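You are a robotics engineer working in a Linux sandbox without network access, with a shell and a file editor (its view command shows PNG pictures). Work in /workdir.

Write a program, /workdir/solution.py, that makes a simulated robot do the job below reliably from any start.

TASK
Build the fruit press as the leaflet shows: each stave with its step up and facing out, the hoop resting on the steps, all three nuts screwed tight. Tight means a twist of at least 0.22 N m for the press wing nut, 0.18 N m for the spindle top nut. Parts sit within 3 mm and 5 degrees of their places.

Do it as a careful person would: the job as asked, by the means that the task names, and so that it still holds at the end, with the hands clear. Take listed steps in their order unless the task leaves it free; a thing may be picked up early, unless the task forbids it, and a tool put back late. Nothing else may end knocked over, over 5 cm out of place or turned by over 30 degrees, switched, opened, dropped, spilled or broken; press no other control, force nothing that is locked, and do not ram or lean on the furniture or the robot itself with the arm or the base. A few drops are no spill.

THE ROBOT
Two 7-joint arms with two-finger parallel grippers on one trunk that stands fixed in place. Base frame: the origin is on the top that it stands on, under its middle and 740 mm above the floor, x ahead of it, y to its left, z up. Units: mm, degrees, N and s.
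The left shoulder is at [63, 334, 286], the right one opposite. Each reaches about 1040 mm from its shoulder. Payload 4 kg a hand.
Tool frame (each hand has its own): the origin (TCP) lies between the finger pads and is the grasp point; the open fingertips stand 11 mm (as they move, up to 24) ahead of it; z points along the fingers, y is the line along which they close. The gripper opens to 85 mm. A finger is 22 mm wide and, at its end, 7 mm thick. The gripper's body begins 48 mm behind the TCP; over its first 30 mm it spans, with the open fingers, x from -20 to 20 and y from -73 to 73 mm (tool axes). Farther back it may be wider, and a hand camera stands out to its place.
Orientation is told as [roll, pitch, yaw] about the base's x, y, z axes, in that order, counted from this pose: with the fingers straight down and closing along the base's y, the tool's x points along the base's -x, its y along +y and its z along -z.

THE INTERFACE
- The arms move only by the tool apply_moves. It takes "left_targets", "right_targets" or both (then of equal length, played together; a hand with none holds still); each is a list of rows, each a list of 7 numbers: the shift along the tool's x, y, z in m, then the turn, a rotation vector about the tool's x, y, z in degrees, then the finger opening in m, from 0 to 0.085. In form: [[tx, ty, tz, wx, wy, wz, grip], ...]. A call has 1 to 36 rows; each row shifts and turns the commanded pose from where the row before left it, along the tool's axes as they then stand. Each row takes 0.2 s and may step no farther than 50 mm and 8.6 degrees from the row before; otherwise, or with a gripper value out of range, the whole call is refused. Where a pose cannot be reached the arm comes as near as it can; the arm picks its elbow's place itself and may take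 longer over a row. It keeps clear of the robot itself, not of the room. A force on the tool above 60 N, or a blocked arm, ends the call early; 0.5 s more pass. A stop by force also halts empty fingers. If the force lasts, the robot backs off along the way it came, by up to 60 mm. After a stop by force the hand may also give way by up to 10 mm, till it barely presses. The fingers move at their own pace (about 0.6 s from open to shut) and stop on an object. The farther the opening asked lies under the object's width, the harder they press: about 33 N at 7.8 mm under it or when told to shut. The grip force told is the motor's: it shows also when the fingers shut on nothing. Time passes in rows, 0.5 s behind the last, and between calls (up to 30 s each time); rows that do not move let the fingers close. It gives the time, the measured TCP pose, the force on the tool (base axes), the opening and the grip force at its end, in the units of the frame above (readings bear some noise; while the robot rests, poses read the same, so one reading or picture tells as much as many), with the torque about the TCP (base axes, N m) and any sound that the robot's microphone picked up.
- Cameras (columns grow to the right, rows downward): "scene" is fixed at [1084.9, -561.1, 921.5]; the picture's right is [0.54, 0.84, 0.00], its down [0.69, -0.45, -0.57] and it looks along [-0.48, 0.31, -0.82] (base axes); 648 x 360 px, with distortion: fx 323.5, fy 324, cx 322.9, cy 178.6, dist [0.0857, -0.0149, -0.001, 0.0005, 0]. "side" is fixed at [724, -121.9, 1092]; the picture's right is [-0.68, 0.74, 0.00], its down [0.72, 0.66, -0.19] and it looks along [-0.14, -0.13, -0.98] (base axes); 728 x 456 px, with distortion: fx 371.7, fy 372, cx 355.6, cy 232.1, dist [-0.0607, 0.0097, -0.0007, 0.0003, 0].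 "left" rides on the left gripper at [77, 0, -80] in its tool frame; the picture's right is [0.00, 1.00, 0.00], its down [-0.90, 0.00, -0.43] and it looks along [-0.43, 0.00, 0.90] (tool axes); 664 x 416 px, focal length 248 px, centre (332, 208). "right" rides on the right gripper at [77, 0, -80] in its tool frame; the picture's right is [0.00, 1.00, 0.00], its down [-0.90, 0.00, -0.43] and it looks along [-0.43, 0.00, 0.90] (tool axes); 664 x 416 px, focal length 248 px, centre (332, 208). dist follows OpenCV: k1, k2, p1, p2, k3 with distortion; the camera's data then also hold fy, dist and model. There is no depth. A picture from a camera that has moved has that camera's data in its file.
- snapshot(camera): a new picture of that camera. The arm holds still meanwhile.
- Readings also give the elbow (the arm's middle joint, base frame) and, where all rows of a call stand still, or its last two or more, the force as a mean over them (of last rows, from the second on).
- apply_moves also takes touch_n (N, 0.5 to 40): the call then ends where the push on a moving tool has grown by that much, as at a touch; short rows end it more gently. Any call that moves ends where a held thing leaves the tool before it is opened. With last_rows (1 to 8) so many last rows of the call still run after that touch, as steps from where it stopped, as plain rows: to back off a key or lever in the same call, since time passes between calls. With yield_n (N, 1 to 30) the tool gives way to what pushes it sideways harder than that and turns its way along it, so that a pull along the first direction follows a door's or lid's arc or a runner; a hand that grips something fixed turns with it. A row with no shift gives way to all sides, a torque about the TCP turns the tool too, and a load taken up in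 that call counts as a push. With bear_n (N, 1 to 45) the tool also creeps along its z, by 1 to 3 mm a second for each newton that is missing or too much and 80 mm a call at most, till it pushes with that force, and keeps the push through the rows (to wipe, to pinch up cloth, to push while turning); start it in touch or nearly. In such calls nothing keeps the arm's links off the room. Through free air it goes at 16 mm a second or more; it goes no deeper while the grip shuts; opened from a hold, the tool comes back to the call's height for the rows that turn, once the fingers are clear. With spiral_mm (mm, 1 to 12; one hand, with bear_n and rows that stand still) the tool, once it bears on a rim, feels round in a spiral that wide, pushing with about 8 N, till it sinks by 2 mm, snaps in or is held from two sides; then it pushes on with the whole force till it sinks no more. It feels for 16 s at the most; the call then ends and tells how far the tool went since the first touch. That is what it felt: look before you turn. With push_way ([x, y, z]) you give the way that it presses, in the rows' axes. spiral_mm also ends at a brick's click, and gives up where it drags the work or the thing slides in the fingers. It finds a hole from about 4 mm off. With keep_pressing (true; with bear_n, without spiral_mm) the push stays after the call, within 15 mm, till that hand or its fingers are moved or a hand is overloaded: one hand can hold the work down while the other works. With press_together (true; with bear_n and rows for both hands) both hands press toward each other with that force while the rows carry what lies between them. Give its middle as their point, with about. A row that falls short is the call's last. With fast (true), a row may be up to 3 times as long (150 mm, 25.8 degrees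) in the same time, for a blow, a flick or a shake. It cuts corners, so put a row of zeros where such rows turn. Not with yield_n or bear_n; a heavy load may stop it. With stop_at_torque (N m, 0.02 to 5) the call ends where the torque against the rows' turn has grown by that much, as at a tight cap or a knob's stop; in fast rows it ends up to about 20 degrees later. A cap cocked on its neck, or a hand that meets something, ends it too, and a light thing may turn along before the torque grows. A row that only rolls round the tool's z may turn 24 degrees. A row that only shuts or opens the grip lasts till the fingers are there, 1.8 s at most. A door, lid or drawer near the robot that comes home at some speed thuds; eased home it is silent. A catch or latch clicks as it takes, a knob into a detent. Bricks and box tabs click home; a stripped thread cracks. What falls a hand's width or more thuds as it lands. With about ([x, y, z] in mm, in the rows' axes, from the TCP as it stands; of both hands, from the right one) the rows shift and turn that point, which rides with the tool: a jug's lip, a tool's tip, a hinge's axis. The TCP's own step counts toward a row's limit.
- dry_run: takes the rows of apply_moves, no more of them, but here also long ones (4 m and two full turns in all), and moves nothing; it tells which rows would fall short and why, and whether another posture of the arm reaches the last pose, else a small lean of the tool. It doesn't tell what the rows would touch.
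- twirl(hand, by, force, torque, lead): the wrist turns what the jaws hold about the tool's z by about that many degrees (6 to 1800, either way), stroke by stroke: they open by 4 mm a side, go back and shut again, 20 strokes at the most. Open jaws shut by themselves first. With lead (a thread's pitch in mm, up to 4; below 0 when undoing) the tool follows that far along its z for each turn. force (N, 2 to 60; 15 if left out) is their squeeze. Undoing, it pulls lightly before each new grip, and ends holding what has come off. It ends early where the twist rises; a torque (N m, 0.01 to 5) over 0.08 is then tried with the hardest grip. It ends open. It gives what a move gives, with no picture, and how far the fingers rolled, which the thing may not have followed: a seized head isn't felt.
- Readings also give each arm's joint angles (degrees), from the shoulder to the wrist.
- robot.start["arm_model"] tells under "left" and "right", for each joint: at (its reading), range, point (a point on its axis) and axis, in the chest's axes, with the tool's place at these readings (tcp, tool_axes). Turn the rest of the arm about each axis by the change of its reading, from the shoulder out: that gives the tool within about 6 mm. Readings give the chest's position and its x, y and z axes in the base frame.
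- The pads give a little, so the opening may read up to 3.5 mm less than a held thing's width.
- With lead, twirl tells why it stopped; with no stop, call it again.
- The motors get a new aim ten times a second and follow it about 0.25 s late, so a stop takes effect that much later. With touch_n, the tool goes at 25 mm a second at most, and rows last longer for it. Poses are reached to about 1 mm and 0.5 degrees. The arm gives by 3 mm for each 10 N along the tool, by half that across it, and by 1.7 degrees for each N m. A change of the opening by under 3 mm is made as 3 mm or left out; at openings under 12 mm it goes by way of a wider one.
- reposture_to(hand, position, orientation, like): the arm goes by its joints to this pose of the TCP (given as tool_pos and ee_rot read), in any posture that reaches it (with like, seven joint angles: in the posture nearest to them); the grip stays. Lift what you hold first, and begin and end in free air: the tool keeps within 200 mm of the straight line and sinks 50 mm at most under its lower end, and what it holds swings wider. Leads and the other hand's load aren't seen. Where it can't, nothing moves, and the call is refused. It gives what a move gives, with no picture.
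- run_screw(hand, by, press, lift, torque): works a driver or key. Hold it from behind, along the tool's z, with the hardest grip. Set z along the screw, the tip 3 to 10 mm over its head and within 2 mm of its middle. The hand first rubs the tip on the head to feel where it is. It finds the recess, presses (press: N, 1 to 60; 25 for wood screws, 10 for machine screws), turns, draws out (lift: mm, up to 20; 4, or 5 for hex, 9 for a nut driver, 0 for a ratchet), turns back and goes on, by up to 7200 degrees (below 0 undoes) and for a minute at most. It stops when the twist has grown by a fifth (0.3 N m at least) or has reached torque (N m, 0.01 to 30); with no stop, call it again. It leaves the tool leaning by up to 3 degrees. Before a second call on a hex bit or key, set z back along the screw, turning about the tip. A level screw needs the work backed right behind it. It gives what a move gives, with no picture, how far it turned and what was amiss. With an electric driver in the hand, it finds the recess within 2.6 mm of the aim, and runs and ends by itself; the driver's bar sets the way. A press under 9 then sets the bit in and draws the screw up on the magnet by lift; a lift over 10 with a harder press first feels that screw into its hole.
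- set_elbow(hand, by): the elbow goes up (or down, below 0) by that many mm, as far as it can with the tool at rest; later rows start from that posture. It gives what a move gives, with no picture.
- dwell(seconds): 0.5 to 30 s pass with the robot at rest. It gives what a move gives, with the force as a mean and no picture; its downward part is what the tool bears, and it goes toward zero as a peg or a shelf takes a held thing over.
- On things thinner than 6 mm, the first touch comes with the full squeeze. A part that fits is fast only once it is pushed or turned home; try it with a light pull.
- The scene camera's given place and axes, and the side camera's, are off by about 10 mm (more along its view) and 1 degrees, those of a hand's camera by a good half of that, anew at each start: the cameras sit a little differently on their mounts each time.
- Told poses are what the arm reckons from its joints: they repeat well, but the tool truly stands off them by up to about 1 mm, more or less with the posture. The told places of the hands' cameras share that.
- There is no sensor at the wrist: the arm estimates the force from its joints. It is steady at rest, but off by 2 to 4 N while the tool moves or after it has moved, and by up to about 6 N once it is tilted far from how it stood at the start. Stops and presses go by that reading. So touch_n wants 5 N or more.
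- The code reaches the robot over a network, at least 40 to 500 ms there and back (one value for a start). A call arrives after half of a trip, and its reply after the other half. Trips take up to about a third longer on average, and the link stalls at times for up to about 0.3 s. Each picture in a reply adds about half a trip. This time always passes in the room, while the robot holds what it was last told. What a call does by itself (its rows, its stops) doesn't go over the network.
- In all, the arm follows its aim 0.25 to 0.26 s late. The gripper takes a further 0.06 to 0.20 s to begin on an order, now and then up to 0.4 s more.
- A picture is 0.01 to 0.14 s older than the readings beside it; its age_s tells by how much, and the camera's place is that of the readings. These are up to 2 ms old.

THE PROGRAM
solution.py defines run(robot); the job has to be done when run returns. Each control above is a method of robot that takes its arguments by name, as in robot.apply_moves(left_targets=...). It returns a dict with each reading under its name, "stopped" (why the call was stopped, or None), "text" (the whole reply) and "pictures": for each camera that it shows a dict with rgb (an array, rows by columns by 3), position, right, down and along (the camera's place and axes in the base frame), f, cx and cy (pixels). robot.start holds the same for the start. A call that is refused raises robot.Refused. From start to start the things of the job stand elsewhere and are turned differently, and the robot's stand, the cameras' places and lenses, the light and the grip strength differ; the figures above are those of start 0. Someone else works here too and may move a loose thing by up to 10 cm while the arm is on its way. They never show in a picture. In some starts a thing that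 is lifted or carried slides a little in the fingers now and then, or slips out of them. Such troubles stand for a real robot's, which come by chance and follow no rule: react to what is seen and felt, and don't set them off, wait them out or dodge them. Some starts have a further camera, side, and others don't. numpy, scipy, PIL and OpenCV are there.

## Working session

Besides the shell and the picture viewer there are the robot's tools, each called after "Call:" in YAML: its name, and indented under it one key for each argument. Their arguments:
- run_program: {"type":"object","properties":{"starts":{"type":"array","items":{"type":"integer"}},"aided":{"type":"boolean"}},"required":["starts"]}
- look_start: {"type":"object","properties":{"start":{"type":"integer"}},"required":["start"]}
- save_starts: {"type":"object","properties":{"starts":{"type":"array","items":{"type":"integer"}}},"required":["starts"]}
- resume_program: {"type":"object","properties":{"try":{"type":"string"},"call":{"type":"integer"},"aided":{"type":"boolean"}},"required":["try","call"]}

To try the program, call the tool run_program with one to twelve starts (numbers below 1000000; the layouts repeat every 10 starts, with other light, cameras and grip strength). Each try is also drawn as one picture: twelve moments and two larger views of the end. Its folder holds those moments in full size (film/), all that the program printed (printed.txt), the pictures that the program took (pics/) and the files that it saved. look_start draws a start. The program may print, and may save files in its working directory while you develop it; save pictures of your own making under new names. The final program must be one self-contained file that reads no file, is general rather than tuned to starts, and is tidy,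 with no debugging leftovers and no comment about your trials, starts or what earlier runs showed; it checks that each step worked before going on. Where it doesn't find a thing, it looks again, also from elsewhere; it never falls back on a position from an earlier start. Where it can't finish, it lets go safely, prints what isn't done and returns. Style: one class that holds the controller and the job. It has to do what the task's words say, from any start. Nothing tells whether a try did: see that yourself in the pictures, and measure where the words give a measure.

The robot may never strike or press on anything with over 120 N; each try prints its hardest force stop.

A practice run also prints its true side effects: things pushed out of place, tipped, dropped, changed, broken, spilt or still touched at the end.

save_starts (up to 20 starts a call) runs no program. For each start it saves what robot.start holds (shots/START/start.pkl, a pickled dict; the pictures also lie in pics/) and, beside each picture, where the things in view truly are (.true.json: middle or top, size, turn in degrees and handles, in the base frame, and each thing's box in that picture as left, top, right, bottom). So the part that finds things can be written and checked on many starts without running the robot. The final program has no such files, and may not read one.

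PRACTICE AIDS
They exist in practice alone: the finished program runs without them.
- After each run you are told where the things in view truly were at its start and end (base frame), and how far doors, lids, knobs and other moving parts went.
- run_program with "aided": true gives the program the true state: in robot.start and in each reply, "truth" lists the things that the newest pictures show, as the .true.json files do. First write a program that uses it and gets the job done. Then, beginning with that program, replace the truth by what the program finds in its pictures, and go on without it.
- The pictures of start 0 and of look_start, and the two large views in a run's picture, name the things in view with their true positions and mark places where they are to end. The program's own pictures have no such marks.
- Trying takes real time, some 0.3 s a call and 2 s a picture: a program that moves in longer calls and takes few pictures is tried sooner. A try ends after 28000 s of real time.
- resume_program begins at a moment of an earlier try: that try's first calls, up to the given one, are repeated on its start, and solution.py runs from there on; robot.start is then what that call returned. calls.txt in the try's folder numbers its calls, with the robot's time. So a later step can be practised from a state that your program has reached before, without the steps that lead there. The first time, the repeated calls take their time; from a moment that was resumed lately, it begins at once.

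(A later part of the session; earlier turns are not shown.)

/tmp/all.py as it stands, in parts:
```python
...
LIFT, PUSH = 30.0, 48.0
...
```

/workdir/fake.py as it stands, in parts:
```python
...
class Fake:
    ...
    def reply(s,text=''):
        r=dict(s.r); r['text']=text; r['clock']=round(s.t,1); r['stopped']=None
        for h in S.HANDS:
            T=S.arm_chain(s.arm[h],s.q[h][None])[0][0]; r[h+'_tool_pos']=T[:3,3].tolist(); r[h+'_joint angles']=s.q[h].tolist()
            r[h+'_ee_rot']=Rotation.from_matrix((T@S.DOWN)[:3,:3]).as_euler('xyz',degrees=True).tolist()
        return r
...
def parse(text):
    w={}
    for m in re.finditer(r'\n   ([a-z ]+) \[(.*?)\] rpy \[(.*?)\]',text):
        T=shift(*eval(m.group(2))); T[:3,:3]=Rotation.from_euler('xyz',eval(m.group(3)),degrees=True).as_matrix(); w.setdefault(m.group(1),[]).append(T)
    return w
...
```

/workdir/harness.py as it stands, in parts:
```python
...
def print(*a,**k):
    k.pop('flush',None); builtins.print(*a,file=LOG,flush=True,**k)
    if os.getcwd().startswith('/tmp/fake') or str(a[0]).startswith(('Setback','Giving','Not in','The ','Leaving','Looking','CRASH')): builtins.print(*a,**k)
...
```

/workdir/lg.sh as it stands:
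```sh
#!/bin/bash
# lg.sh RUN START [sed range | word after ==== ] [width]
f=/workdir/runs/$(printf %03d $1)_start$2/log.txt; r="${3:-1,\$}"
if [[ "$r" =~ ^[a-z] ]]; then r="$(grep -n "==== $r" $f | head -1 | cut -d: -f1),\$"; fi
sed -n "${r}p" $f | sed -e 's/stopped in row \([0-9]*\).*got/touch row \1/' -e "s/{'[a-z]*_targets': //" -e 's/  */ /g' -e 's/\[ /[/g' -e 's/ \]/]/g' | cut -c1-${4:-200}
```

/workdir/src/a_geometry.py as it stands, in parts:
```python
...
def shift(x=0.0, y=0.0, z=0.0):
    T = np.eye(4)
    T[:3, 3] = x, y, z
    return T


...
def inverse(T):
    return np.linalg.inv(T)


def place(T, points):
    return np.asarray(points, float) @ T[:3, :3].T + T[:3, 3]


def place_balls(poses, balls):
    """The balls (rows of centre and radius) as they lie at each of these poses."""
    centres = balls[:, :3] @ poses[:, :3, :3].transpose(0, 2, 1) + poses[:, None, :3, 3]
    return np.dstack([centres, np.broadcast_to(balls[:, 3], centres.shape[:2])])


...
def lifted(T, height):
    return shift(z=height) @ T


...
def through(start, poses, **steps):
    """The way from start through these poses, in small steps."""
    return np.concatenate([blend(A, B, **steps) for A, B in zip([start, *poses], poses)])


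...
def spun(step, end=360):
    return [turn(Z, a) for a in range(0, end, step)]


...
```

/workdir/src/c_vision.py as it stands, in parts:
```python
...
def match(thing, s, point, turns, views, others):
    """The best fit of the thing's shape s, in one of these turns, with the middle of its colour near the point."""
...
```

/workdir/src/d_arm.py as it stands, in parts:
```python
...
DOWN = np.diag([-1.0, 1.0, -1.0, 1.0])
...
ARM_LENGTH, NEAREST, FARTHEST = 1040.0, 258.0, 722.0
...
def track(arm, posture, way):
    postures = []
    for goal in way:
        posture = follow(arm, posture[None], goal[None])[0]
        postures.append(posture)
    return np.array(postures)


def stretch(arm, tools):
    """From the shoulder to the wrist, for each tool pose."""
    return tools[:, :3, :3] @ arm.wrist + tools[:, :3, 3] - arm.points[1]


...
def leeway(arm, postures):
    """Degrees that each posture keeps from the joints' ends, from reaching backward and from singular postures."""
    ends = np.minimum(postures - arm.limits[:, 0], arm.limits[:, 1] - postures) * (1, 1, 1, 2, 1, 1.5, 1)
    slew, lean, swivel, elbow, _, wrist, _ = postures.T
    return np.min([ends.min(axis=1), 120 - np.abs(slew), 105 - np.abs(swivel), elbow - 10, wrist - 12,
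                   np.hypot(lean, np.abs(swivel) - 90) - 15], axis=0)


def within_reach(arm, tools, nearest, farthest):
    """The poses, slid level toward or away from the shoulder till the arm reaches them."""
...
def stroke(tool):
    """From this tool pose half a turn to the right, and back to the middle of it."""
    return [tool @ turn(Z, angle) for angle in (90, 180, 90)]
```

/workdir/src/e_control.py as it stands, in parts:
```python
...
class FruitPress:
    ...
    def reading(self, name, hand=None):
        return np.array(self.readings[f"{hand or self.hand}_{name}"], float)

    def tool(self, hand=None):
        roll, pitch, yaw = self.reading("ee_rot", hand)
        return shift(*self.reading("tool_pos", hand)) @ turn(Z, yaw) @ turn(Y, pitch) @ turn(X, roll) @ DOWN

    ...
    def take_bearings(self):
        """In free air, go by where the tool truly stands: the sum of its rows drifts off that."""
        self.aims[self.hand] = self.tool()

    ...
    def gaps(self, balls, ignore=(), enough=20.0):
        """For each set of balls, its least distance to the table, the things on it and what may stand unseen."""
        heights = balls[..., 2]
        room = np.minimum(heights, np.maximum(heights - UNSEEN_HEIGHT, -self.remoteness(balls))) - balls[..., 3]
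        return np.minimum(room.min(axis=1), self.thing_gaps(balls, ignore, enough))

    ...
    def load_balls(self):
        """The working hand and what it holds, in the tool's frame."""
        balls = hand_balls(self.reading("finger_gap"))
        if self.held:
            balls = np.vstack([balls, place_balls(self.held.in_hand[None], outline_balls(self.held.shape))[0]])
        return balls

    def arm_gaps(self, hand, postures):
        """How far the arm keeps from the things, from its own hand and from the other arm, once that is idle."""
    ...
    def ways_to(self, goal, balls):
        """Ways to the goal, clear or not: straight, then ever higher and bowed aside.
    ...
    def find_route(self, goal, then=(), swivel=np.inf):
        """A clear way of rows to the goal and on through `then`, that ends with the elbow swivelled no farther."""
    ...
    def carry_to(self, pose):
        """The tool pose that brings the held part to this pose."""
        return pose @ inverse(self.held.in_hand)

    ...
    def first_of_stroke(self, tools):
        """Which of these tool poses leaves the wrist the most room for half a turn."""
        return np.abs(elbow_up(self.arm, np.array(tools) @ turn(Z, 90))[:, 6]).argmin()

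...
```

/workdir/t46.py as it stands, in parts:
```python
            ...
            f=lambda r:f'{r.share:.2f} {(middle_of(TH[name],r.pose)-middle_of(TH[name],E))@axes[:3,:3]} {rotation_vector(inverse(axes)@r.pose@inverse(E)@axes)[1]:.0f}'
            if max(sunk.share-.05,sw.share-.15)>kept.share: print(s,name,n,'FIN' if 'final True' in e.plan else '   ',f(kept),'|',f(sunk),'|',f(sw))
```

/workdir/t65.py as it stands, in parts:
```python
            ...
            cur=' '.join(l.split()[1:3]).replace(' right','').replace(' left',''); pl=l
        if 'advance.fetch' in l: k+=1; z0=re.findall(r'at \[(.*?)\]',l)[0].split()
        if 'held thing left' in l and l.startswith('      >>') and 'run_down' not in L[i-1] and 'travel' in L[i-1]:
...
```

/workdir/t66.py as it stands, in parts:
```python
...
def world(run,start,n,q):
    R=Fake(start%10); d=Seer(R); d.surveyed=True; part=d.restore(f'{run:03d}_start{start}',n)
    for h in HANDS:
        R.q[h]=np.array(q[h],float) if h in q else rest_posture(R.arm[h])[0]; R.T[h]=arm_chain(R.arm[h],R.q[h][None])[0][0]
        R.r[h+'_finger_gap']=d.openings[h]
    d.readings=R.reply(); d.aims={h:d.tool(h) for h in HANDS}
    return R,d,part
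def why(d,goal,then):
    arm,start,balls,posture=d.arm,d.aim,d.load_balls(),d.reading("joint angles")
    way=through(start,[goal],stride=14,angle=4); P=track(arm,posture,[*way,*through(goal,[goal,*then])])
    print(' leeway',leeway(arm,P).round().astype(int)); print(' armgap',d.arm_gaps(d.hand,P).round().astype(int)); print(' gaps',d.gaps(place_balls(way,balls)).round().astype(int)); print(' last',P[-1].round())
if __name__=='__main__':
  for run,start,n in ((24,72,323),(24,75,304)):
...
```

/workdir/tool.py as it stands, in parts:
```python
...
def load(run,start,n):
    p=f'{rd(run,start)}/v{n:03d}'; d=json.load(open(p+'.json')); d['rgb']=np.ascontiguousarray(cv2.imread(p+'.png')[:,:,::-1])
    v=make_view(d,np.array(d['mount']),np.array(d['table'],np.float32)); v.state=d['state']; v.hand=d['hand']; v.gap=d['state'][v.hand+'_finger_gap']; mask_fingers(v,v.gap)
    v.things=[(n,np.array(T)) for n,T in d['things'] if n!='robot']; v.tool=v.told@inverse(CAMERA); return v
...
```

```bash
cd /workdir && export OMP_NUM_THREADS=1 && sed -n 1,60p src/c_vision.py | grep -n "def " ; python - <<'E'
from tool import *
def hit(v,px,z=1.0):
    T=[T for n,T in v.things if n=='leaflet'][0]
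    d=v.pose[:3,:3]@np.array([(px[0]-332)/v.focal[0],(px[1]-208)/v.focal[1],1]); o=v.pose[:3,3]
    return place(inverse(T),o+d*(z-o[2])/d[2]).round(1)
v=load(25,82,159); print([hit(v,p) for p in ((862-664,95),(1105-664,97),(826-664,206),(1135-664,209),(982-664,186))])
v=load(25,80,132); print([hit(v,p) for p in ((800-664,977-832),(962-664,920-832),(808-664,1044-832),(1008-664,958-832))])
E
cat > t73.py <<'E'
from t66 import *
import re
def diagnose(d,goal,then,swivel,most=8):
    arm,start,balls,posture=d.arm,d.aim,d.load_balls(),d.reading("joint angles")
    ends=np.array([start,goal]); spans=np.linalg.norm(stretch(arm,ends),axis=1)
    for i,way in zip(range(most),d.ways_to(goal,balls)):
        way=within_reach(arm,way,min(NEAREST+15,*spans),max(FARTHEST-15,*spans)); way=through(start,[*way[:-1],goal],stride=48,angle=8.4)
        P=track(arm,posture,[*way,*through(goal,[goal,*then])]); g=d.arm_gaps(d.hand,P); l=leeway(arm,P)
        print(f'     cand {i} rows {len(way)} top {way[:,2,3].max():.0f} leeway {l.min():.0f} {P[l.argmin()].round().astype(int)} swivel {P[-1,2]:.0f} armgap {g.min():.0f}@{g.argmin()} gap {d.gaps(place_balls(through(start,way,stride=14,angle=4),balls)).min():.0f}')
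def carries(run,start):
    L=open(f'/workdir/runs/{run:03d}_start{start}/log.txt').read().split('\n'); import glob
    saves=sorted(int(re.findall(r'at(\d+)',f)[-1]) for f in glob.glob(f'/workdir/runs/{run:03d}_start{start}/at*.pkl'))
    def pose(s):
        m=re.match(r'\[(.*?)\] rpy \[(.*?)\]',s); T=shift(*eval(m.group(1))); T[:3,:3]=Rotation.from_euler('xyz',eval(m.group(2)),degrees=True).as_matrix(); return T
    for i,l in enumerate(L):
        if l.startswith('PLAN'): pl=l
        if 'advance.fetch' in l:
            n=int(l.split()[0][1:]); J=[float(x) for x in l.split('J [')[1].split(']')[0].split()]
            nxt=[]
            for k in L[i+1:]:
                if k.startswith('#') and 'snap' not in k:
                    if 'travel' not in k: break
                    nxt.append(k)
            yield Record(n=n,save=max(s for s in saves if s<n),J=J,hand='right' if l.split()[2]=='r' else 'left',final='final True' in pl,plan=pl,grip=pose(pl.split('grip ')[1])@DOWN,target=pose(pl.split(' to ')[1]),gap=float(l.split('gap ')[1].split()[0]),next=nxt)
def setup(run,start,c):
    R,d,part=world(run,start,c.save,{c.hand:c.J}); d.hand=c.hand; R.r[c.hand+'_finger_gap']=c.gap; d.readings=R.reply(); d.take_bearings()
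    part.in_hand=inverse(c.grip); part.carrier=None; d.held=part; part.pose=d.tool()@part.in_hand; R.width=c.gap; d.openings[c.hand]=max(c.gap-11,0)
    t=c.target
    if c.final and part.torque:
        ts=t@spun(10); t=ts[d.first_of_stroke(d.carry_to(ts))]
    at=d.carry_to(t)
    goal,then,sw=(lifted(at,LIFT),[at],60) if not c.final else (lifted(at,part.lift),[at,*stroke(at)],35) if part.torque else (lifted(at,part.lift),[at],60)
    return R,d,part,goal,then,sw
if __name__=='__main__':
  for start in map(int,sys.argv[1:]):
    for c in carries(25,start):
        if 'stave' in c.plan: continue
        R,d,part,goal,then,sw=setup(25,start,c)
        way=d.find_route(goal,then,sw); first=[through(d.aim,w) for _,w in zip(range(3),d.ways_to(goal,d.load_balls()))]
        low=way is not None and way[:,2,3].sum()<1.3*max(w[:,2,3].sum() for w in first) and way[:,2,3].max()<max(w[:,2,3].max() for w in first)+5
        print(start,c.n,part.name,c.final,'None' if way is None else (len(way),int(way[:,2,3].max())),'LOW' if low else '',c.J)
        if not low: diagnose(d,goal,then,sw,3)
E
python t73.py 81 82 83 86 88 2>&1 | grep -v "^#\|^$"
```

```text
14:def make_view(picture, mount=np.eye(4), table=None):
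25:def project(view, points):
34:def sample(image, pixels, smooth=cv2.INTER_LINEAR):
43:def in_sight(view, pixels, border=3):
49:def edge_pixels(view, points, ways):
56:def find_edges(view, pixels, normals, reach):
[array([-135.5,  186.2,    1. ]), array([-136.8,   10.1,    1. ]), array([-219.4,  196.3,    1. ]), array([-221.3,    1.5,    1. ]), array([-205.9,   98.2,    1. ])]
[array([-134.2,  183.3,    1. ]), array([-133.4,    7.1,    1. ]), array([-219.8,  193.4,    1. ]), array([-221.4,    4.5,    1. ])]
81 39 ring True (28, 289)  [4.0, 72.0, -13.0, 28.0, 8.0, 63.0, -164.0]
     cand 0 rows 26 top 266 leeway -170 [  34   47   26   47  -14  106 -345] swivel 24 armgap 30@0 gap 18
     cand 1 rows 27 top 278 leeway -173 [  31   47   17   47   -9  105 -348] swivel 16 armgap 30@0 gap 14
     cand 2 rows 27 top 266 leeway -172 [  32   47   20   47  -11  106 -347] swivel 19 armgap 30@0 gap 18
81 275 hoop True (17, 266) LOW [10.0, 66.0, 35.0, 43.0, -32.0, 79.0, -76.0]
81 295 plunger False (28, 392)  [20.0, 70.0, 33.0, 37.0, -8.0, 44.0, -38.0]
     cand 0 rows 23 top 216 leeway 18 [ 39  57  38  70  -5  30 -45] swivel 52 armgap -26@21 gap 20
     cand 1 rows 26 top 288 leeway 22 [ 92  56  49  95   1  34 -82] swivel 49 armgap -19@24 gap 20
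     cand 2 rows 30 top 324 leeway 14 [ 43  45  41  85  -3  26 -41] swivel 49 armgap -18@29 gap 20
81 310 plunger False (25, 288) LOW [8.0, 67.0, 14.0, 32.0, -13.0, 52.0, 0.0]
81 327 plunger True (16, 312) LOW [58.0, 46.0, 30.0, 76.0, -24.0, 64.0, -65.0]
81 342 beam True (15, 315) LOW [76.0, 10.0, 35.0, 126.0, -8.0, 45.0, -126.0]
81 362 wing nut False (18, 81) LOW [-14.0, 30.0, -13.0, 125.0, 20.0, 37.0, 16.0]
81 379 wing nut False (5, 79) LOW [0.0, 38.0, -38.0, 121.0, 48.0, 51.0, 107.0]
81 396 wing nut False (7, 74) LOW [-4.0, 40.0, -37.0, 113.0, 37.0, 56.0, 123.0]
81 413 wing nut False (18, 212)  [25.0, 38.0, 6.0, 114.0, -16.0, 58.0, -7.0]
     cand 0 rows 12 top 108 leeway 22 [  98   58   40   95   11   45 -110] swivel 40 armgap -54@13 gap 15
     cand 1 rows 13 top 120 leeway 21 [  99   58   41   95   11   45 -109] swivel 40 armgap -55@14 gap 15
     cand 2 rows 16 top 180 leeway 21 [  99   58   41   95   11   45 -109] swivel 40 armgap -54@17 gap 15
81 430 wing nut True (25, 259)  [41.0, 44.0, -15.0, 94.0, 14.0, 45.0, -91.0]
     cand 0 rows 21 top 271 leeway 25 [-17  30 -63  93  28  74  46] swivel -40 armgap 30@0 gap 20
     cand 1 rows 22 top 271 leeway 27 [-18  35 -66  86  32  80  63] swivel -40 armgap 30@0 gap 20
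     cand 2 rows 23 top 271 leeway 28 [-18  34 -65  86  31  79  64] swivel -38 armgap 30@0 gap 20
81 512 wing nut False (16, 83) LOW [32.0, 32.0, 10.0, 130.0, -13.0, 47.0, 3.0]
81 529 wing nut False None  [24.0, 46.0, 24.0, 98.0, -19.0, 71.0, 10.0]
     cand 0 rows 18 top 174 leeway 13 [ 107   77   61   91   -1   46 -102] swivel 59 armgap -64@14 gap 17
     cand 1 rows 17 top 174 leeway 15 [ 105   74   55   91    8   47 -109] swivel 53 armgap -66@13 gap 17
     cand 2 rows 21 top 270 leeway 15 [ 105   74   55   91    8   47 -109] swivel 53 armgap -57@22 gap 17
81 549 wing nut True (17, 266) LOW [23.0, 51.0, -37.0, 87.0, 35.0, 54.0, 80.0]
81 631 bar False None  [-64.0, 42.0, 7.0, 139.0, -33.0, 47.0, 6.0]
     cand 0 rows 35 top 346 leeway -123 [ 104   51   37  118 -298   18   40] swivel 40 armgap -59@33 gap -10
     cand 1 rows 31 top 346 leeway -63 [ -97  -46 -168  117  -96  -35 -155] swivel -167 armgap -70@28 gap -7
     cand 2 rows 38 top 346 leeway -17 [ -61 -117  -67  116  -98   77 -192] swivel -67 armgap -72@28 gap -8
81 654 bar True (20, 306) LOW [49.0, 43.0, -2.0, 94.0, 2.0, 43.0, 38.0]
81 674 top nut False None  [-27.0, 86.0, -51.0, 39.0, -8.0, 25.0, 74.0]
     cand 0 rows 29 top 200 leeway -98 [  59   65  -22   82 -102  -86   31] swivel -21 armgap 29@29 gap 20
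     cand 1 rows 30 top 272 leeway -105 [ 54  68 -32  82 -95 -93  30] swivel -31 armgap 29@30 gap 20
     cand 2 rows 32 top 308 leeway -111 [ 50  71 -41  82 -90 -99  30] swivel -39 armgap 29@32 gap 20
81 694 top nut True (17, 318) LOW [41.0, 50.0, -3.0, 78.0, 3.0, 52.0, 136.0]
82 39 ring True (29, 287) LOW [5.0, 73.0, -13.0, 26.0, 8.0, 64.0, -165.0]
82 221 hoop True (15, 260) LOW [6.0, 64.0, 1.0, 43.0, -1.0, 74.0, -135.0]
82 241 plunger False None  [-7.0, 72.0, -27.0, 31.0, 32.0, 39.0, -10.0]
     cand 0 rows 28 top 264 leeway 21 [ -7  72 -27  31  32  39 -10] swivel -69 armgap 30@0 gap 20
     cand 1 rows 28 top 300 leeway 21 [ -7  72 -27  31  32  39 -10] swivel -66 armgap 30@0 gap 20
     cand 2 rows 31 top 324 leeway 21 [ -7  72 -27  31  32  39 -10] swivel -69 armgap 30@0 gap 20
82 262 plunger True (18, 312) LOW [47.0, 45.0, 2.0, 73.0, -2.0, 62.0, -115.0]
82 277 beam True (16, 312) LOW [37.0, 12.0, -15.0, 123.0, 4.0, 46.0, -52.0]
82 308 wing nut False (20, 81) LOW [-32.0, 44.0, -2.0, 138.0, -18.0, 46.0, -3.0]
82 325 wing nut False (16, 107) LOW [5.0, 42.0, -24.0, 119.0, -4.0, 53.0, 0.0]
82 342 wing nut True (16, 271) LOW [26.0, 53.0, -31.0, 80.0, 30.0, 56.0, 57.0]
82 410 wing nut False (29, 78) LOW [26.0, 32.0, 26.0, 122.0, -10.0, 35.0, -112.0]
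82 425 wing nut False (20, 85) LOW [-4.0, 28.0, -6.0, 125.0, -9.0, 34.0, -40.0]
82 442 wing nut False None  [-7.0, 39.0, -29.0, 128.0, -8.0, 42.0, -8.0]
     cand 0 rows 21 top 120 leeway 34 [ -8  35 -30 127  -9  46  -8] swivel -67 armgap -9@22 gap 17
     cand 1 rows 21 top 120 leeway 32 [ -8  37 -30 128  -8  44  -8] swivel -66 armgap -8@22 gap 17
     cand 2 rows 24 top 228 leeway 32 [ -8  37 -30 128  -8  44  -8] swivel -64 armgap -5@25 gap 17
82 462 wing nut True None  [52.0, 46.0, 14.0, 86.0, -13.0, 49.0, 116.0]
     cand 0 rows 18 top 267 leeway 37 [ 50  46  15  86 -14  49 116] swivel 46 armgap 30@0 gap 20
     cand 1 rows 19 top 267 leeway 37 [ 52  46  14  86 -13  49 116] swivel 45 armgap 30@0 gap 20
     cand 2 rows 20 top 315 leeway 31 [ 46  41  16  98 -15  43 117] swivel 48 armgap 30@0 gap 20
83 43 ring True (29, 269) LOW [8.0, 70.0, -18.0, 33.0, 23.0, 71.0, -38.0]
83 212 hoop True (17, 260) LOW [6.0, 64.0, 26.0, 46.0, -24.0, 75.0, -77.0]
83 232 plunger False (28, 287) LOW [2.0, 69.0, -11.0, 34.0, 36.0, 44.0, 139.0]
83 249 plunger True (16, 312) LOW [35.0, 40.0, -20.0, 87.0, 15.0, 56.0, 86.0]
83 268 plunger True (15, 312) LOW [52.0, 41.0, 25.0, 85.0, -19.0, 58.0, -62.0]
83 283 beam True (15, 312) LOW [59.0, 11.0, 17.0, 124.0, -4.0, 46.0, -44.0]
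83 303 wing nut False (16, 106) LOW [-34.0, 30.0, -28.0, 130.0, 8.0, 24.0, 86.0]
83 316 wing nut False (16, 106) LOW [40.0, 32.0, 45.0, 131.0, -27.0, 28.0, -69.0]
83 333 wing nut True (21, 271) LOW [64.0, 43.0, 22.0, 97.0, -21.0, 45.0, -62.0]
83 412 wing nut False (14, 79) LOW [72.0, 40.0, -15.0, 130.0, 21.0, 53.0, -24.0]
83 429 wing nut False (31, 106) LOW [15.0, 48.0, -36.0, 100.0, 10.0, 39.0, 81.0]
83 446 wing nut False (24, 269)  [17.0, 47.0, 22.0, 97.0, -21.0, 73.0, 11.0]
     cand 0 rows 15 top 132 leeway 15 [105  61  51  98  -3  43 -98] swivel 50 armgap -64@12 gap 20
     cand 1 rows 16 top 168 leeway 16 [104  60  50  98  -1  43 -99] swivel 48 armgap -62@17 gap 20
     cand 2 rows 21 top 264 leeway 17 [ 103   59   47   98    3   43 -103] swivel 46 armgap -70@22 gap 20
83 463 wing nut True (23, 285) LOW [54.0, 41.0, 7.0, 98.0, -7.0, 42.0, -72.0]
83 515 bar True (20, 314) LOW [13.0, 25.0, 20.0, 136.0, -14.0, 36.0, 14.0]
83 535 top nut False (48, 310)  [12.0, 75.0, 24.0, 39.0, -66.0, 37.0, -120.0]
     cand 0 rows 26 top 227 leeway -68 [ 102   87   81   86  -46   54 -243] swivel 81 armgap -72@27 gap 20
     cand 1 rows 28 top 287 leeway -69 [ 102   86   80   86  -45   54 -244] swivel 80 armgap -73@29 gap 20
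     cand 2 rows 28 top 311 leeway -70 [ 102   85   78   86  -43   53 -245] swivel 78 armgap -73@29 gap 20
83 554 top nut True (24, 322) LOW [60.0, 52.0, 31.0, 79.0, -29.0, 56.0, -83.0]
86 41 ring True (17, 264) LOW [-1.0, 49.0, -10.0, 78.0, 6.0, 62.0, -14.0]
86 210 hoop True (16, 249) LOW [21.0, 47.0, 0.0, 81.0, 0.0, 52.0, 29.0]
86 230 plunger False (17, 156) LOW [16.0, 58.0, 30.0, 53.0, -18.0, 57.0, -30.0]
86 248 plunger True (14, 312) LOW [33.0, 42.0, 1.0, 78.0, -1.0, 60.0, -132.0]
86 263 beam True (17, 312) LOW [62.0, 21.0, -27.0, 112.0, 12.0, 50.0, -46.0]
86 283 wing nut False (12, 86) LOW [57.0, 40.0, -4.0, 98.0, -1.0, 52.0, -29.0]
86 300 wing nut False (17, 79) LOW [60.0, 55.0, 31.0, 77.0, -7.0, 58.0, -99.0]
86 317 wing nut False (14, 81) LOW [33.0, 48.0, -21.0, 105.0, -42.0, 38.0, -54.0]
86 334 wing nut True (24, 264) LOW [16.0, 52.0, -29.0, 80.0, 28.0, 55.0, 67.0]
86 389 wing nut False (12, 123) LOW [35.0, 34.0, -32.0, 125.0, 22.0, 39.0, -38.0]
86 407 wing nut False None  [51.0, 44.0, -37.0, 107.0, 59.0, 53.0, 9.0]
     cand 0 rows 13 top 139 leeway 18 [ 15  41 -49 114  53  30  32] swivel -78 armgap -54@14 gap 20
     cand 1 rows 12 top 79 leeway 22 [ 11  53 -53 100  49  34  43] swivel -79 armgap -55@13 gap 20
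     cand 2 rows 21 top 271 leeway 12 [-11  19 -70 109  17  49  64] swivel -64 armgap -29@22 gap 20
86 426 wing nut True None  [46.0, 50.0, 25.0, 82.0, -24.0, 54.0, 106.0]
     cand 0 rows 26 top 271 leeway -243 [-20  30 -60 102  28  65 418] swivel -37 armgap 30@0 gap 20
     cand 1 rows 24 top 271 leeway -248 [-16  26 -52 102  23  63 423] swivel -29 armgap 30@0 gap 20
     cand 2 rows 24 top 307 leeway -254 [ -9  23 -42 102  17  61 429] swivel -21 armgap 30@0 gap 20
86 483 bar False None  [44.0, 47.0, -25.0, 126.0, 147.0, 43.0, 29.0]
     cand 0 rows 19 top 164 leeway -98 [ 23  62  -3  62 148 -86 -44] swivel -3 armgap 30@0 gap 20
     cand 1 rows 17 top 116 leeway -98 [ 24  64   0  62 145 -86 -41] swivel 0 armgap 30@0 gap 20
     cand 2 rows 17 top 92 leeway -99 [ 26  64   5  62 141 -87 -39] swivel 5 armgap 30@0 gap 20
86 502 bar True (17, 310) LOW [40.0, 46.0, -9.0, 87.0, 8.0, 48.0, 8.0]
86 522 top nut True (22, 320) LOW [6.0, 53.0, 8.0, 68.0, -8.0, 59.0, -28.0]
88 40 ring True None  [10.0, 73.0, 19.0, 30.0, -32.0, 55.0, -148.0]
     cand 0 rows 26 top 269 leeway -154 [  42   57   56   40  -31  120 -329] swivel 53 armgap 30@0 gap 18
     cand 1 rows 27 top 269 leeway -153 [  43   58   60   40  -34  121 -328] swivel 57 armgap 30@0 gap 18
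     cand 2 rows 27 top 281 leeway -155 [  41   56   54   40  -30  120 -330] swivel 51 armgap 30@0 gap -2
88 300 hoop True (15, 246) LOW [9.0, 60.0, 18.0, 52.0, -17.0, 70.0, -124.0]
88 320 plunger False (29, 319) LOW [-8.0, 73.0, 1.0, 33.0, -37.0, 33.0, -135.0]
88 337 plunger True (17, 312) LOW [41.0, 42.0, -7.0, 80.0, 6.0, 58.0, 31.0]
88 352 beam True (16, 312) LOW [45.0, 10.0, -1.0, 125.0, 1.0, 45.0, -47.0]
88 374 wing nut False (25, 187) LOW [67.0, 70.0, -24.0, 59.0, 88.0, 60.0, -111.0]
88 392 wing nut True (28, 261) LOW [34.0, 41.0, -3.0, 98.0, 3.0, 41.0, 112.0]
88 458 wing nut False (38, 191) LOW [57.0, 55.0, -4.0, 64.0, 13.0, 68.0, 94.0]
88 477 wing nut False (17, 103) LOW [82.0, 54.0, 2.0, 84.0, 62.0, 43.0, -108.0]
88 496 wing nut True (35, 304)  [44.0, 42.0, -10.0, 96.0, 10.0, 43.0, -150.0]
     cand 0 rows 26 top 264 leeway -244 [  41   54   66   61  -47   90 -419] swivel 49 armgap 30@0 gap 20
     cand 1 rows 24 top 288 leeway -243 [  41   54   67   61  -48   90 -418] swivel 50 armgap 30@0 gap 20
     cand 2 rows 28 top 324 leeway -244 [  41   54   65   61  -47   90 -419] swivel 48 armgap 30@0 gap 20
88 551 bar False (30, 252) LOW [-12.0, 27.0, 21.0, 139.0, -30.0, 40.0, -153.0]
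88 566 bar True (19, 307) LOW [32.0, 46.0, -30.0, 96.0, 30.0, 46.0, -47.0]
88 586 top nut False (26, 228) LOW [-15.0, 68.0, -14.0, 45.0, -10.0, 45.0, -133.0]
88 604 top nut True None  [44.0, 47.0, 1.0, 84.0, -1.0, 49.0, 137.0]
     cand 0 rows 18 top 321 leeway 33 [ 51  40  64  74 -35  86 -60] swivel 42 armgap 30@0 gap 20
     cand 1 rows 18 top 321 leeway 33 [ 50  39  62  74 -34  86 -61] swivel 40 armgap 30@0 gap 20
     cand 2 rows 19 top 321 leeway 30 [ 42  36   7 103  -6  42 125] swivel 43 armgap 30@0 gap 20
```

```bash
cd /workdir && ./lg.sh 25 85 "wing" 200 | grep -v "match\|snap\|set_fingers\|slid?\|peek\|run_down\|wedge\|refit\|check_hold\|recognise\|align\|overview" | sed -e 's/F \[.*gap/gap/' | awk '/==== bar/{exit} {print}' | head -90
```

```text
==== wing nut: call 272, t520.0, real 995 s, cpu 107 s, 225 MB
EXAMINED wing nut True [137.0, -339.2, 18.0] rpy [93.3, -20.8, 78.6]
PLAN wing nut right final False score -1.3 w22.0R grip [8.9, 24.0, 15.3] rpy [25.7, 37.1, 96.5] tilt 50->50 to [361.3, 49.9, 11.0] rpy [93.3, -20.8, -101.4] 13.7s
#280 t558.2 r approach.travel 19 at [152.5 -342.8 97.9] [-16.9 -47.8 -157.5] gap 30.0 0.1 J [-8 41 -8 129 6 61 9]
 approach wing nut 0.56 n454 by [0.1, 0.0, -2.2] [-3.2, -2.0, 0.6]
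#282 t561.2 r fetch.grasp 4 10 at [154.5 -341.1 41.6] [-12.3 -46.7 -161.9] gap 30.0 0.2 J [-6 49 -6 130 7 50 5]
#284 t563.2 r advance.fetch 2 at [154.6 -340. 70.9] [-12.2 -46.6 -161.9] gap 0.0 22.4 J [-6 44 -7 130 6 54 6] 
 >> ['stopped in row 2 (right hand): the held thing left the tool; the commanded pose is now the measured one']
Setback with the wing nut: it did not come up with the hand.
#286 t565.3 r let_go.rise 2 at [154.6 -339.7 101.3] [-12.2 -46.6 -161.9] gap 30.0 0.1 J [-7 39 -8 130 6 60 6]
EXAMINED wing nut True [131.3, -334.7, 17.2] rpy [90.9, -20.3, 50.6]
PLAN wing nut left final False score -2.4 w18.0R grip [18.1, 16.5, 13.8] rpy [70.3, 21.1, 128.9] tilt 30->30 to [343.7, 58.0, 15.2] rpy [90.9, -20.3, 50.6] 19.0s
#292 t596.0 r change_to.travel 24 at [388.5 -564.9 400.2] [0.2 0. 145.] gap 85.2 0.0 J [-57 14 -29 75 7 93 -6]
#293 t598.1 r change_to.swing_to at [387.5 -565.2 400.1] [0.1 -0.1 145.] gap 85.2 0.0 J [-36 12 0 75 0 92 1]
#295 t606.3 l travel.swing_to at [104.2 -216.2 419.3] [-8.4 -28.7 -153.] gap 26.4 0.0 J [69 36 -2 43 -30 105 -102]
#296 t608.3 l travel.swing_to at [194.2 -230.4 340.1] [-8.4 -28.9 -152.9] gap 26.4 0.2 J [61 44 -1 43 -28 102 -91]
#297 t610.3 l approach.travel 7 at [148.5 -335.1 93.9] [-8.4 -28.8 -153.] gap 26.4 0.0 J [69 66 -1 42 -28 79 -87]
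 approach wing nut 0.60 n450 by [0.1, -0.1, -1.1] [-1.0, 0.2, -0.0]
#299 t613.3 l fetch.grasp 4 10 at [150.8 -333.4 37.6] [-7.4 -29.5 -152.9] gap 26.4 0.1 J [68 69 -2 47 -29 72 -83]
#301 t615.2 l advance.fetch 2 at [150.7 -333.6 68.2] [-7.4 -29.4 -153.] gap 14.8 27.9 J [68 66 -2 46 -29 75 -84]
Setback with the wing nut: found no clear way for the hand.
#303 t642.8 l recover.rise 2 at [151. -333.4 97.9] [-7.4 -29.4 -153.] gap 14.8 27.6 J [68 64 -2 45 -29 78 -86]
#304 t644.0 l set_down.travel 1 at [156.2 -335.1 71.5] [-13.8 -29.1 -150.3] gap 14.8 27.5 J [68 73 -2 32 -28 87 -90]
#306 t646.5 l recover.set_down 2 6 at [158.4 -336.1 38.7] [-13.8 -28.7 -149.8] gap 14.8 27.4 J [68 75 -2 32 -28 85 -89]
#308 t648.4 l let_go.rise 2 at [157.9 -335.9 78.2] [-13.8 -28.6 -149.8] gap 26.4 0.0 J [68 72 -2 31 -28 88 -91]
#312 t659.9 l travel.withdraw 3 at [184.4 -327.9 149.3] [-23.3 18.1 -38.] gap 85.2 0.0 J [52 68 -52 42 18 80 134]
#313 t662.0 l travel.withdraw 3 at [173.3 -302. 250.9] [-23.5 17.8 -37.9] gap 85.2 0.0 J [51 59 -54 42 16 86 130]
#314 t669.0 l change_to.travel 32 at [387.6 564.4 401.8] [-0.3 0. -144.9] gap 85.2 0.0 J [-29 12 9 76 -2 93 2]
#315 t670.0 l change_to.swing_to at [387.4 564.4 400.7] [-0.3 0. -144.9] gap 85.2 0.0 J [-33 12 3 76 0 92 1]
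EXAMINED wing nut True [137.5, -335.7, 16.7] rpy [90.2, -18.5, 54.1]
PLAN wing nut left final False score 0.2 w18.0R grip [16.1, 18.8, 9.5] rpy [81.4, 22.7, 139.8] tilt 20->20 to [361.3, 53.3, 9.7] rpy [90.2, -18.5, -80.9] 23.1s
#318 t695.5 r change_to.travel 15 at [386.7 -565.5 401.1] [-0.1 -0.2 145.2] gap 85.2 0.0 J [-34 12 3 75 -1 93 2]
#319 t696.3 r change_to.swing_to at [387.5 -564.4 400.1] [-0.1 -0.1 145.1] gap 85.2 0.1 J [-34 12 3 76 -1 92 2]
#321 t698.9 l travel.withdraw 1 at [387.5 564.8 399.9] [0.1 0. -144.9] gap 25.6 0.0 J [-34 12 3 76 -1 92 1]
#322 t705.0 l travel.swing_to at [233.3 -296.7 259.3] [0.2 -19.8 -150.1] gap 25.6 0.0 J [65 49 0 43 -20 86 -94]
#323 t706.7 l approach.travel 5 at [150.4 -333.9 96.] [-0.1 -20. -149.8] gap 25.6 0.1 J [73 57 -1 58 -21 62 -94]
 approach wing nut 0.60 n430 by [-0.0, -0.3, -1.2] [-0.0, -0.4, 0.3]
#325 t709.7 l fetch.grasp 4 10 at [151.6 -333.7 39.] [0. -20.1 -149.4] gap 25.6 0.2 J [72 61 -2 60 -22 56 -92]
#327 t711.5 l advance.fetch 2 at [151.7 -333.6 69.9] [0. -19.7 -149.4] gap 13.6 27.6 J [73 58 -1 59 -21 59 -94]
#329 t714.2 l travel.withdraw 3 at [151.7 -332.9 149.] [0. -19.7 -149.4] gap 13.6 27.8 J [73 53 0 55 -20 68 -97]
#330 t718.6 l set_down.travel 18 at [345.9 41.5 67.9] [-13.4 -24.6 76.8] gap 13.2 27.6 J [59 40 -8 108 40 52 10]
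#332 t720.8 l advance.set_down 2 6 at [347.2 41.1 34.6] [-13.5 -24.7 76.3] gap 13.2 27.8 J [60 44 -6 108 43 47 6]
#334 t722.7 l let_go.rise 2 at [346.8 41.5 73.4] [-13. -24.5 76.1] gap 26.0 0.1 J [59 40 -8 108 40 52 11]
EXAMINED wing nut True [360.8, 52.2, 8.7] rpy [90.6, -18.8, -80.6]
PLAN wing nut left final False score -25.6 w11 grip [5.3, 26.3, 5.5] rpy [90.0, 0.0, 160.0] tilt 1->20 to [330.2, -187.2, 26.3] rpy [90.0, 0.0, -90.7] 20.0s
#341 t756.0 l approach.travel 14 at [354.1 54.6 91.4] [-0.7 -1.2 99.7] gap 20.8 0.0 J [30 32 -20 111 18 40 19]
 approach wing nut 0.68 n430 by [-0.1, 0.1, -1.3] [-0.0, 0.4, 0.1]
#343 t758.9 l fetch.grasp 4 10 at [354.5 54.3 34.5] [0. -1.3 99.9] gap 20.8 0.0 J [32 39 -17 113 22 32 16]
#345 t760.8 l advance.fetch 2 at [355.5 54.5 64.7] [0. -1.3 99.9] gap 11.2 27.5 J [30 36 -19 112 20 37 18]
#347 t764.2 l set_down.travel 12 at [323.7 -193.3 87.3] [0.2 -19.7 89.2] gap 11.2 28.3 J [62 66 -16 42 21 93 17]
#349 t766.4 l advance.set_down 2 6 at [323.2 -193.1 53.5] [0. -20.2 89.3] gap 11.2 27.4 J [62 68 -16 43 21 90 16]
#351 t768.5 l let_go.rise 2 at [322.6 -194.2 93.2] [-0.1 -20.4 89.4] gap 21.6 0.1 J [63 66 -16 40 21 95 17]
EXAMINED wing nut True [328.6, -187.1, 23.5] rpy [89.9, -15.8, -90.7]
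PLAN wing nut left final False score -11.7 w42 grip [0.0, 20.1, 22.6] rpy [0.0, 50.0, 90.0] tilt 42->32 to [371.4, 51.7, 2.7] rpy [18.0, 0.0, -30.0] 5.5s
#358 t790.7 l approach.travel 27 at [305.7 -181.4 98.] [-20. -38.1 11.6] gap 56.4 0.1 J [83 42 -1 106 78 39 25]
 approach wing nut 0.65 n419 by [0.3, -0.4, 1.0] [-0.7, -0.9, -0.5]
#360 t793.6 l fetch.grasp 4 10 at [306.8 -181.5 43.7] [-21.2 -38.7 12.5] gap 56.4 0.0 J [85 50 2 107 88 37 11]
#362 t795.7 l advance.fetch 2 at [307. -181.2 74.2] [-21.1 -38.6 12.5] gap 42.0 25.7 J [84 46 0 107 84 38 17]
#364 t801.0 l set_down.travel 20 at [378.6 62.4 58.7] [-0.4 32.1 60.] gap 42.0 25.7 J [-8 49 -39 111 -7 32 105]
#366 t803.4 l advance.set_down 2 6 at [377.1 63.3 30.2] [-0.4 32.1 60.5] gap 42.0 25.6 J [-8 53 -38 112 -6 28 106] 
 >> ["touch row 2"]
#368 t805.3 l let_go.rise 2 at [376.4 63.4 70.1] [-0.4 32. 60.6] gap 56.8 0.1 J [-9 47 -40 112 -7 33 104]
EXAMINED wing nut True [372.0, 53.2, 0.0] rpy [0.0, 0.0, -30.7]
PLAN wing nut left final True score 3.2 w42 grip [0.0, 0.0, 28.9] rpy [0.0, 0.0, 90.0] tilt 0->0 to [469.4, -168.6, 186.0] rpy [0.0, 0.0, -29.8] 4.4s
#375 t824.1 l approach.travel 14 at [371.9 52.5 84.2] [-0.1 -0.1 59.4] gap 56.4 0.2 J [33 33 -13 110 11 38 68]
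 approach wing nut 0.65 n504 by [-0.1, 0.0, -0.2] [-0.3, 0.3, 0.1]
#377 t827.1 l fetch.grasp 4 10 at [371.8 53.4 28.5] [0.1 0.3 59.3] gap 56.4 0.0 J [33 40 -11 112 14 30 67]
#379 t829.1 l advance.fetch 2 at [372.3 53.8 58.8] [0.1 0.4 59.4] gap 41.6 25.1 J [32 36 -13 111 12 34 68]
#381 t835.5 l fit_in.travel 25 at [468.2 -169.9 259.1] [-0.1 0.3 -140.] gap 41.6 24.9 J [58 53 27 34 -21 96 -83]
#383 t837.0 l advance.fit_in 2 at [469.1 -167.7 240.7] [0.1 -0.2 -139.5] gap 41.6 25.3 J [59 52 29 39 -23 92 -82]
#385 t838.3 l land.land 1 at [467.9 -169.2 235.4] [-0.1 0.4 -140.] gap 41.6 25.3 J [60 53 29 39 -23 92 -82]
#386 t840.9 l land.land 9 6 at [468. -168.9 222.1] [0. 0.3 -140.] gap 41.6 25.1 J [60 53 29 42 -22 89 -81] 
 >> ["touch row 9"]
LANDED wing nut True calls 2 [-0.3, -0.4, 7.1] [0.2, -0.1, -0.1]
 >> ['stopped in row 17 (left hand): the torque grew by the amount asked; the commanded pose is now the measured one']
#421 t932.1 l screw.rise 2 at [468.8 -167.8 263.3] [0.1 0.2 20.1] gap 55.5 0.1 J [48 52 -9 32 7 96 107]
EXAMINED wing nut True [467.6, -169.3, 188.4] rpy [-0.0, 0.0, -136.5]
 off seat wing nut [1.3 2.4 0.]
#428 t944.8 l take_up_turning.travel 7 at [468. -167.9 248.4] [-0.2 0.1 133.6] gap 56.4 0.0 J [54 51 11 37 -8 92 -1]
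#429 t946.7 l take_up_turning.grasp 3 10 at [468.3 -168.6 216.3] [-0.1 0. 133.4] gap 56.4 0.0 J [54 52 10 42 -8 87 0]
 >> ['stopped in row 4 (left hand): the torque grew by the amount asked; the commanded pose is now the measured one']
#463 t1022.5 l screw.rise 2 at [468.4 -168.4 260.2] [0.1 -0.1 42.7] gap 55.5 0.1 J [49 52 -6 34 5 95 85]
EXAMINED wing nut True [467.4, -169.0, 185.4] rpy [0.0, 0.0, -114.0]
 off seat wing nut [1.3 -0.6 0.]
#470 t1037.2 l take_up_turning.travel 9 at [468.4 -167.5 243.5] [-0.1 0.3 156.1] gap 56.4 0.1 J [54 51 11 38 -8 91 -23]
#471 t1039.1 l take_up_turning.grasp 3 10 at [467.7 -168.8 213.6] [-0.2 -0.2 156.] gap 56.4 0.0 J [55 52 12 42 -10 87 -22]
 >> ['stopped in row 22 (left hand): the held thing left the tool; the commanded pose is now the measured one']
#485 t1060.2 l screw.rise 2 at [468.2 -168.2 259.5] [0.1 0.2 69.] gap 56.0 0.1 J [49 52 -4 34 3 94 59]
 off seat wing nut [0. -0.6 0.]
==== wing nut: call 485, t1060.2, real 2183 s, cpu 250 s, 296 MB
```

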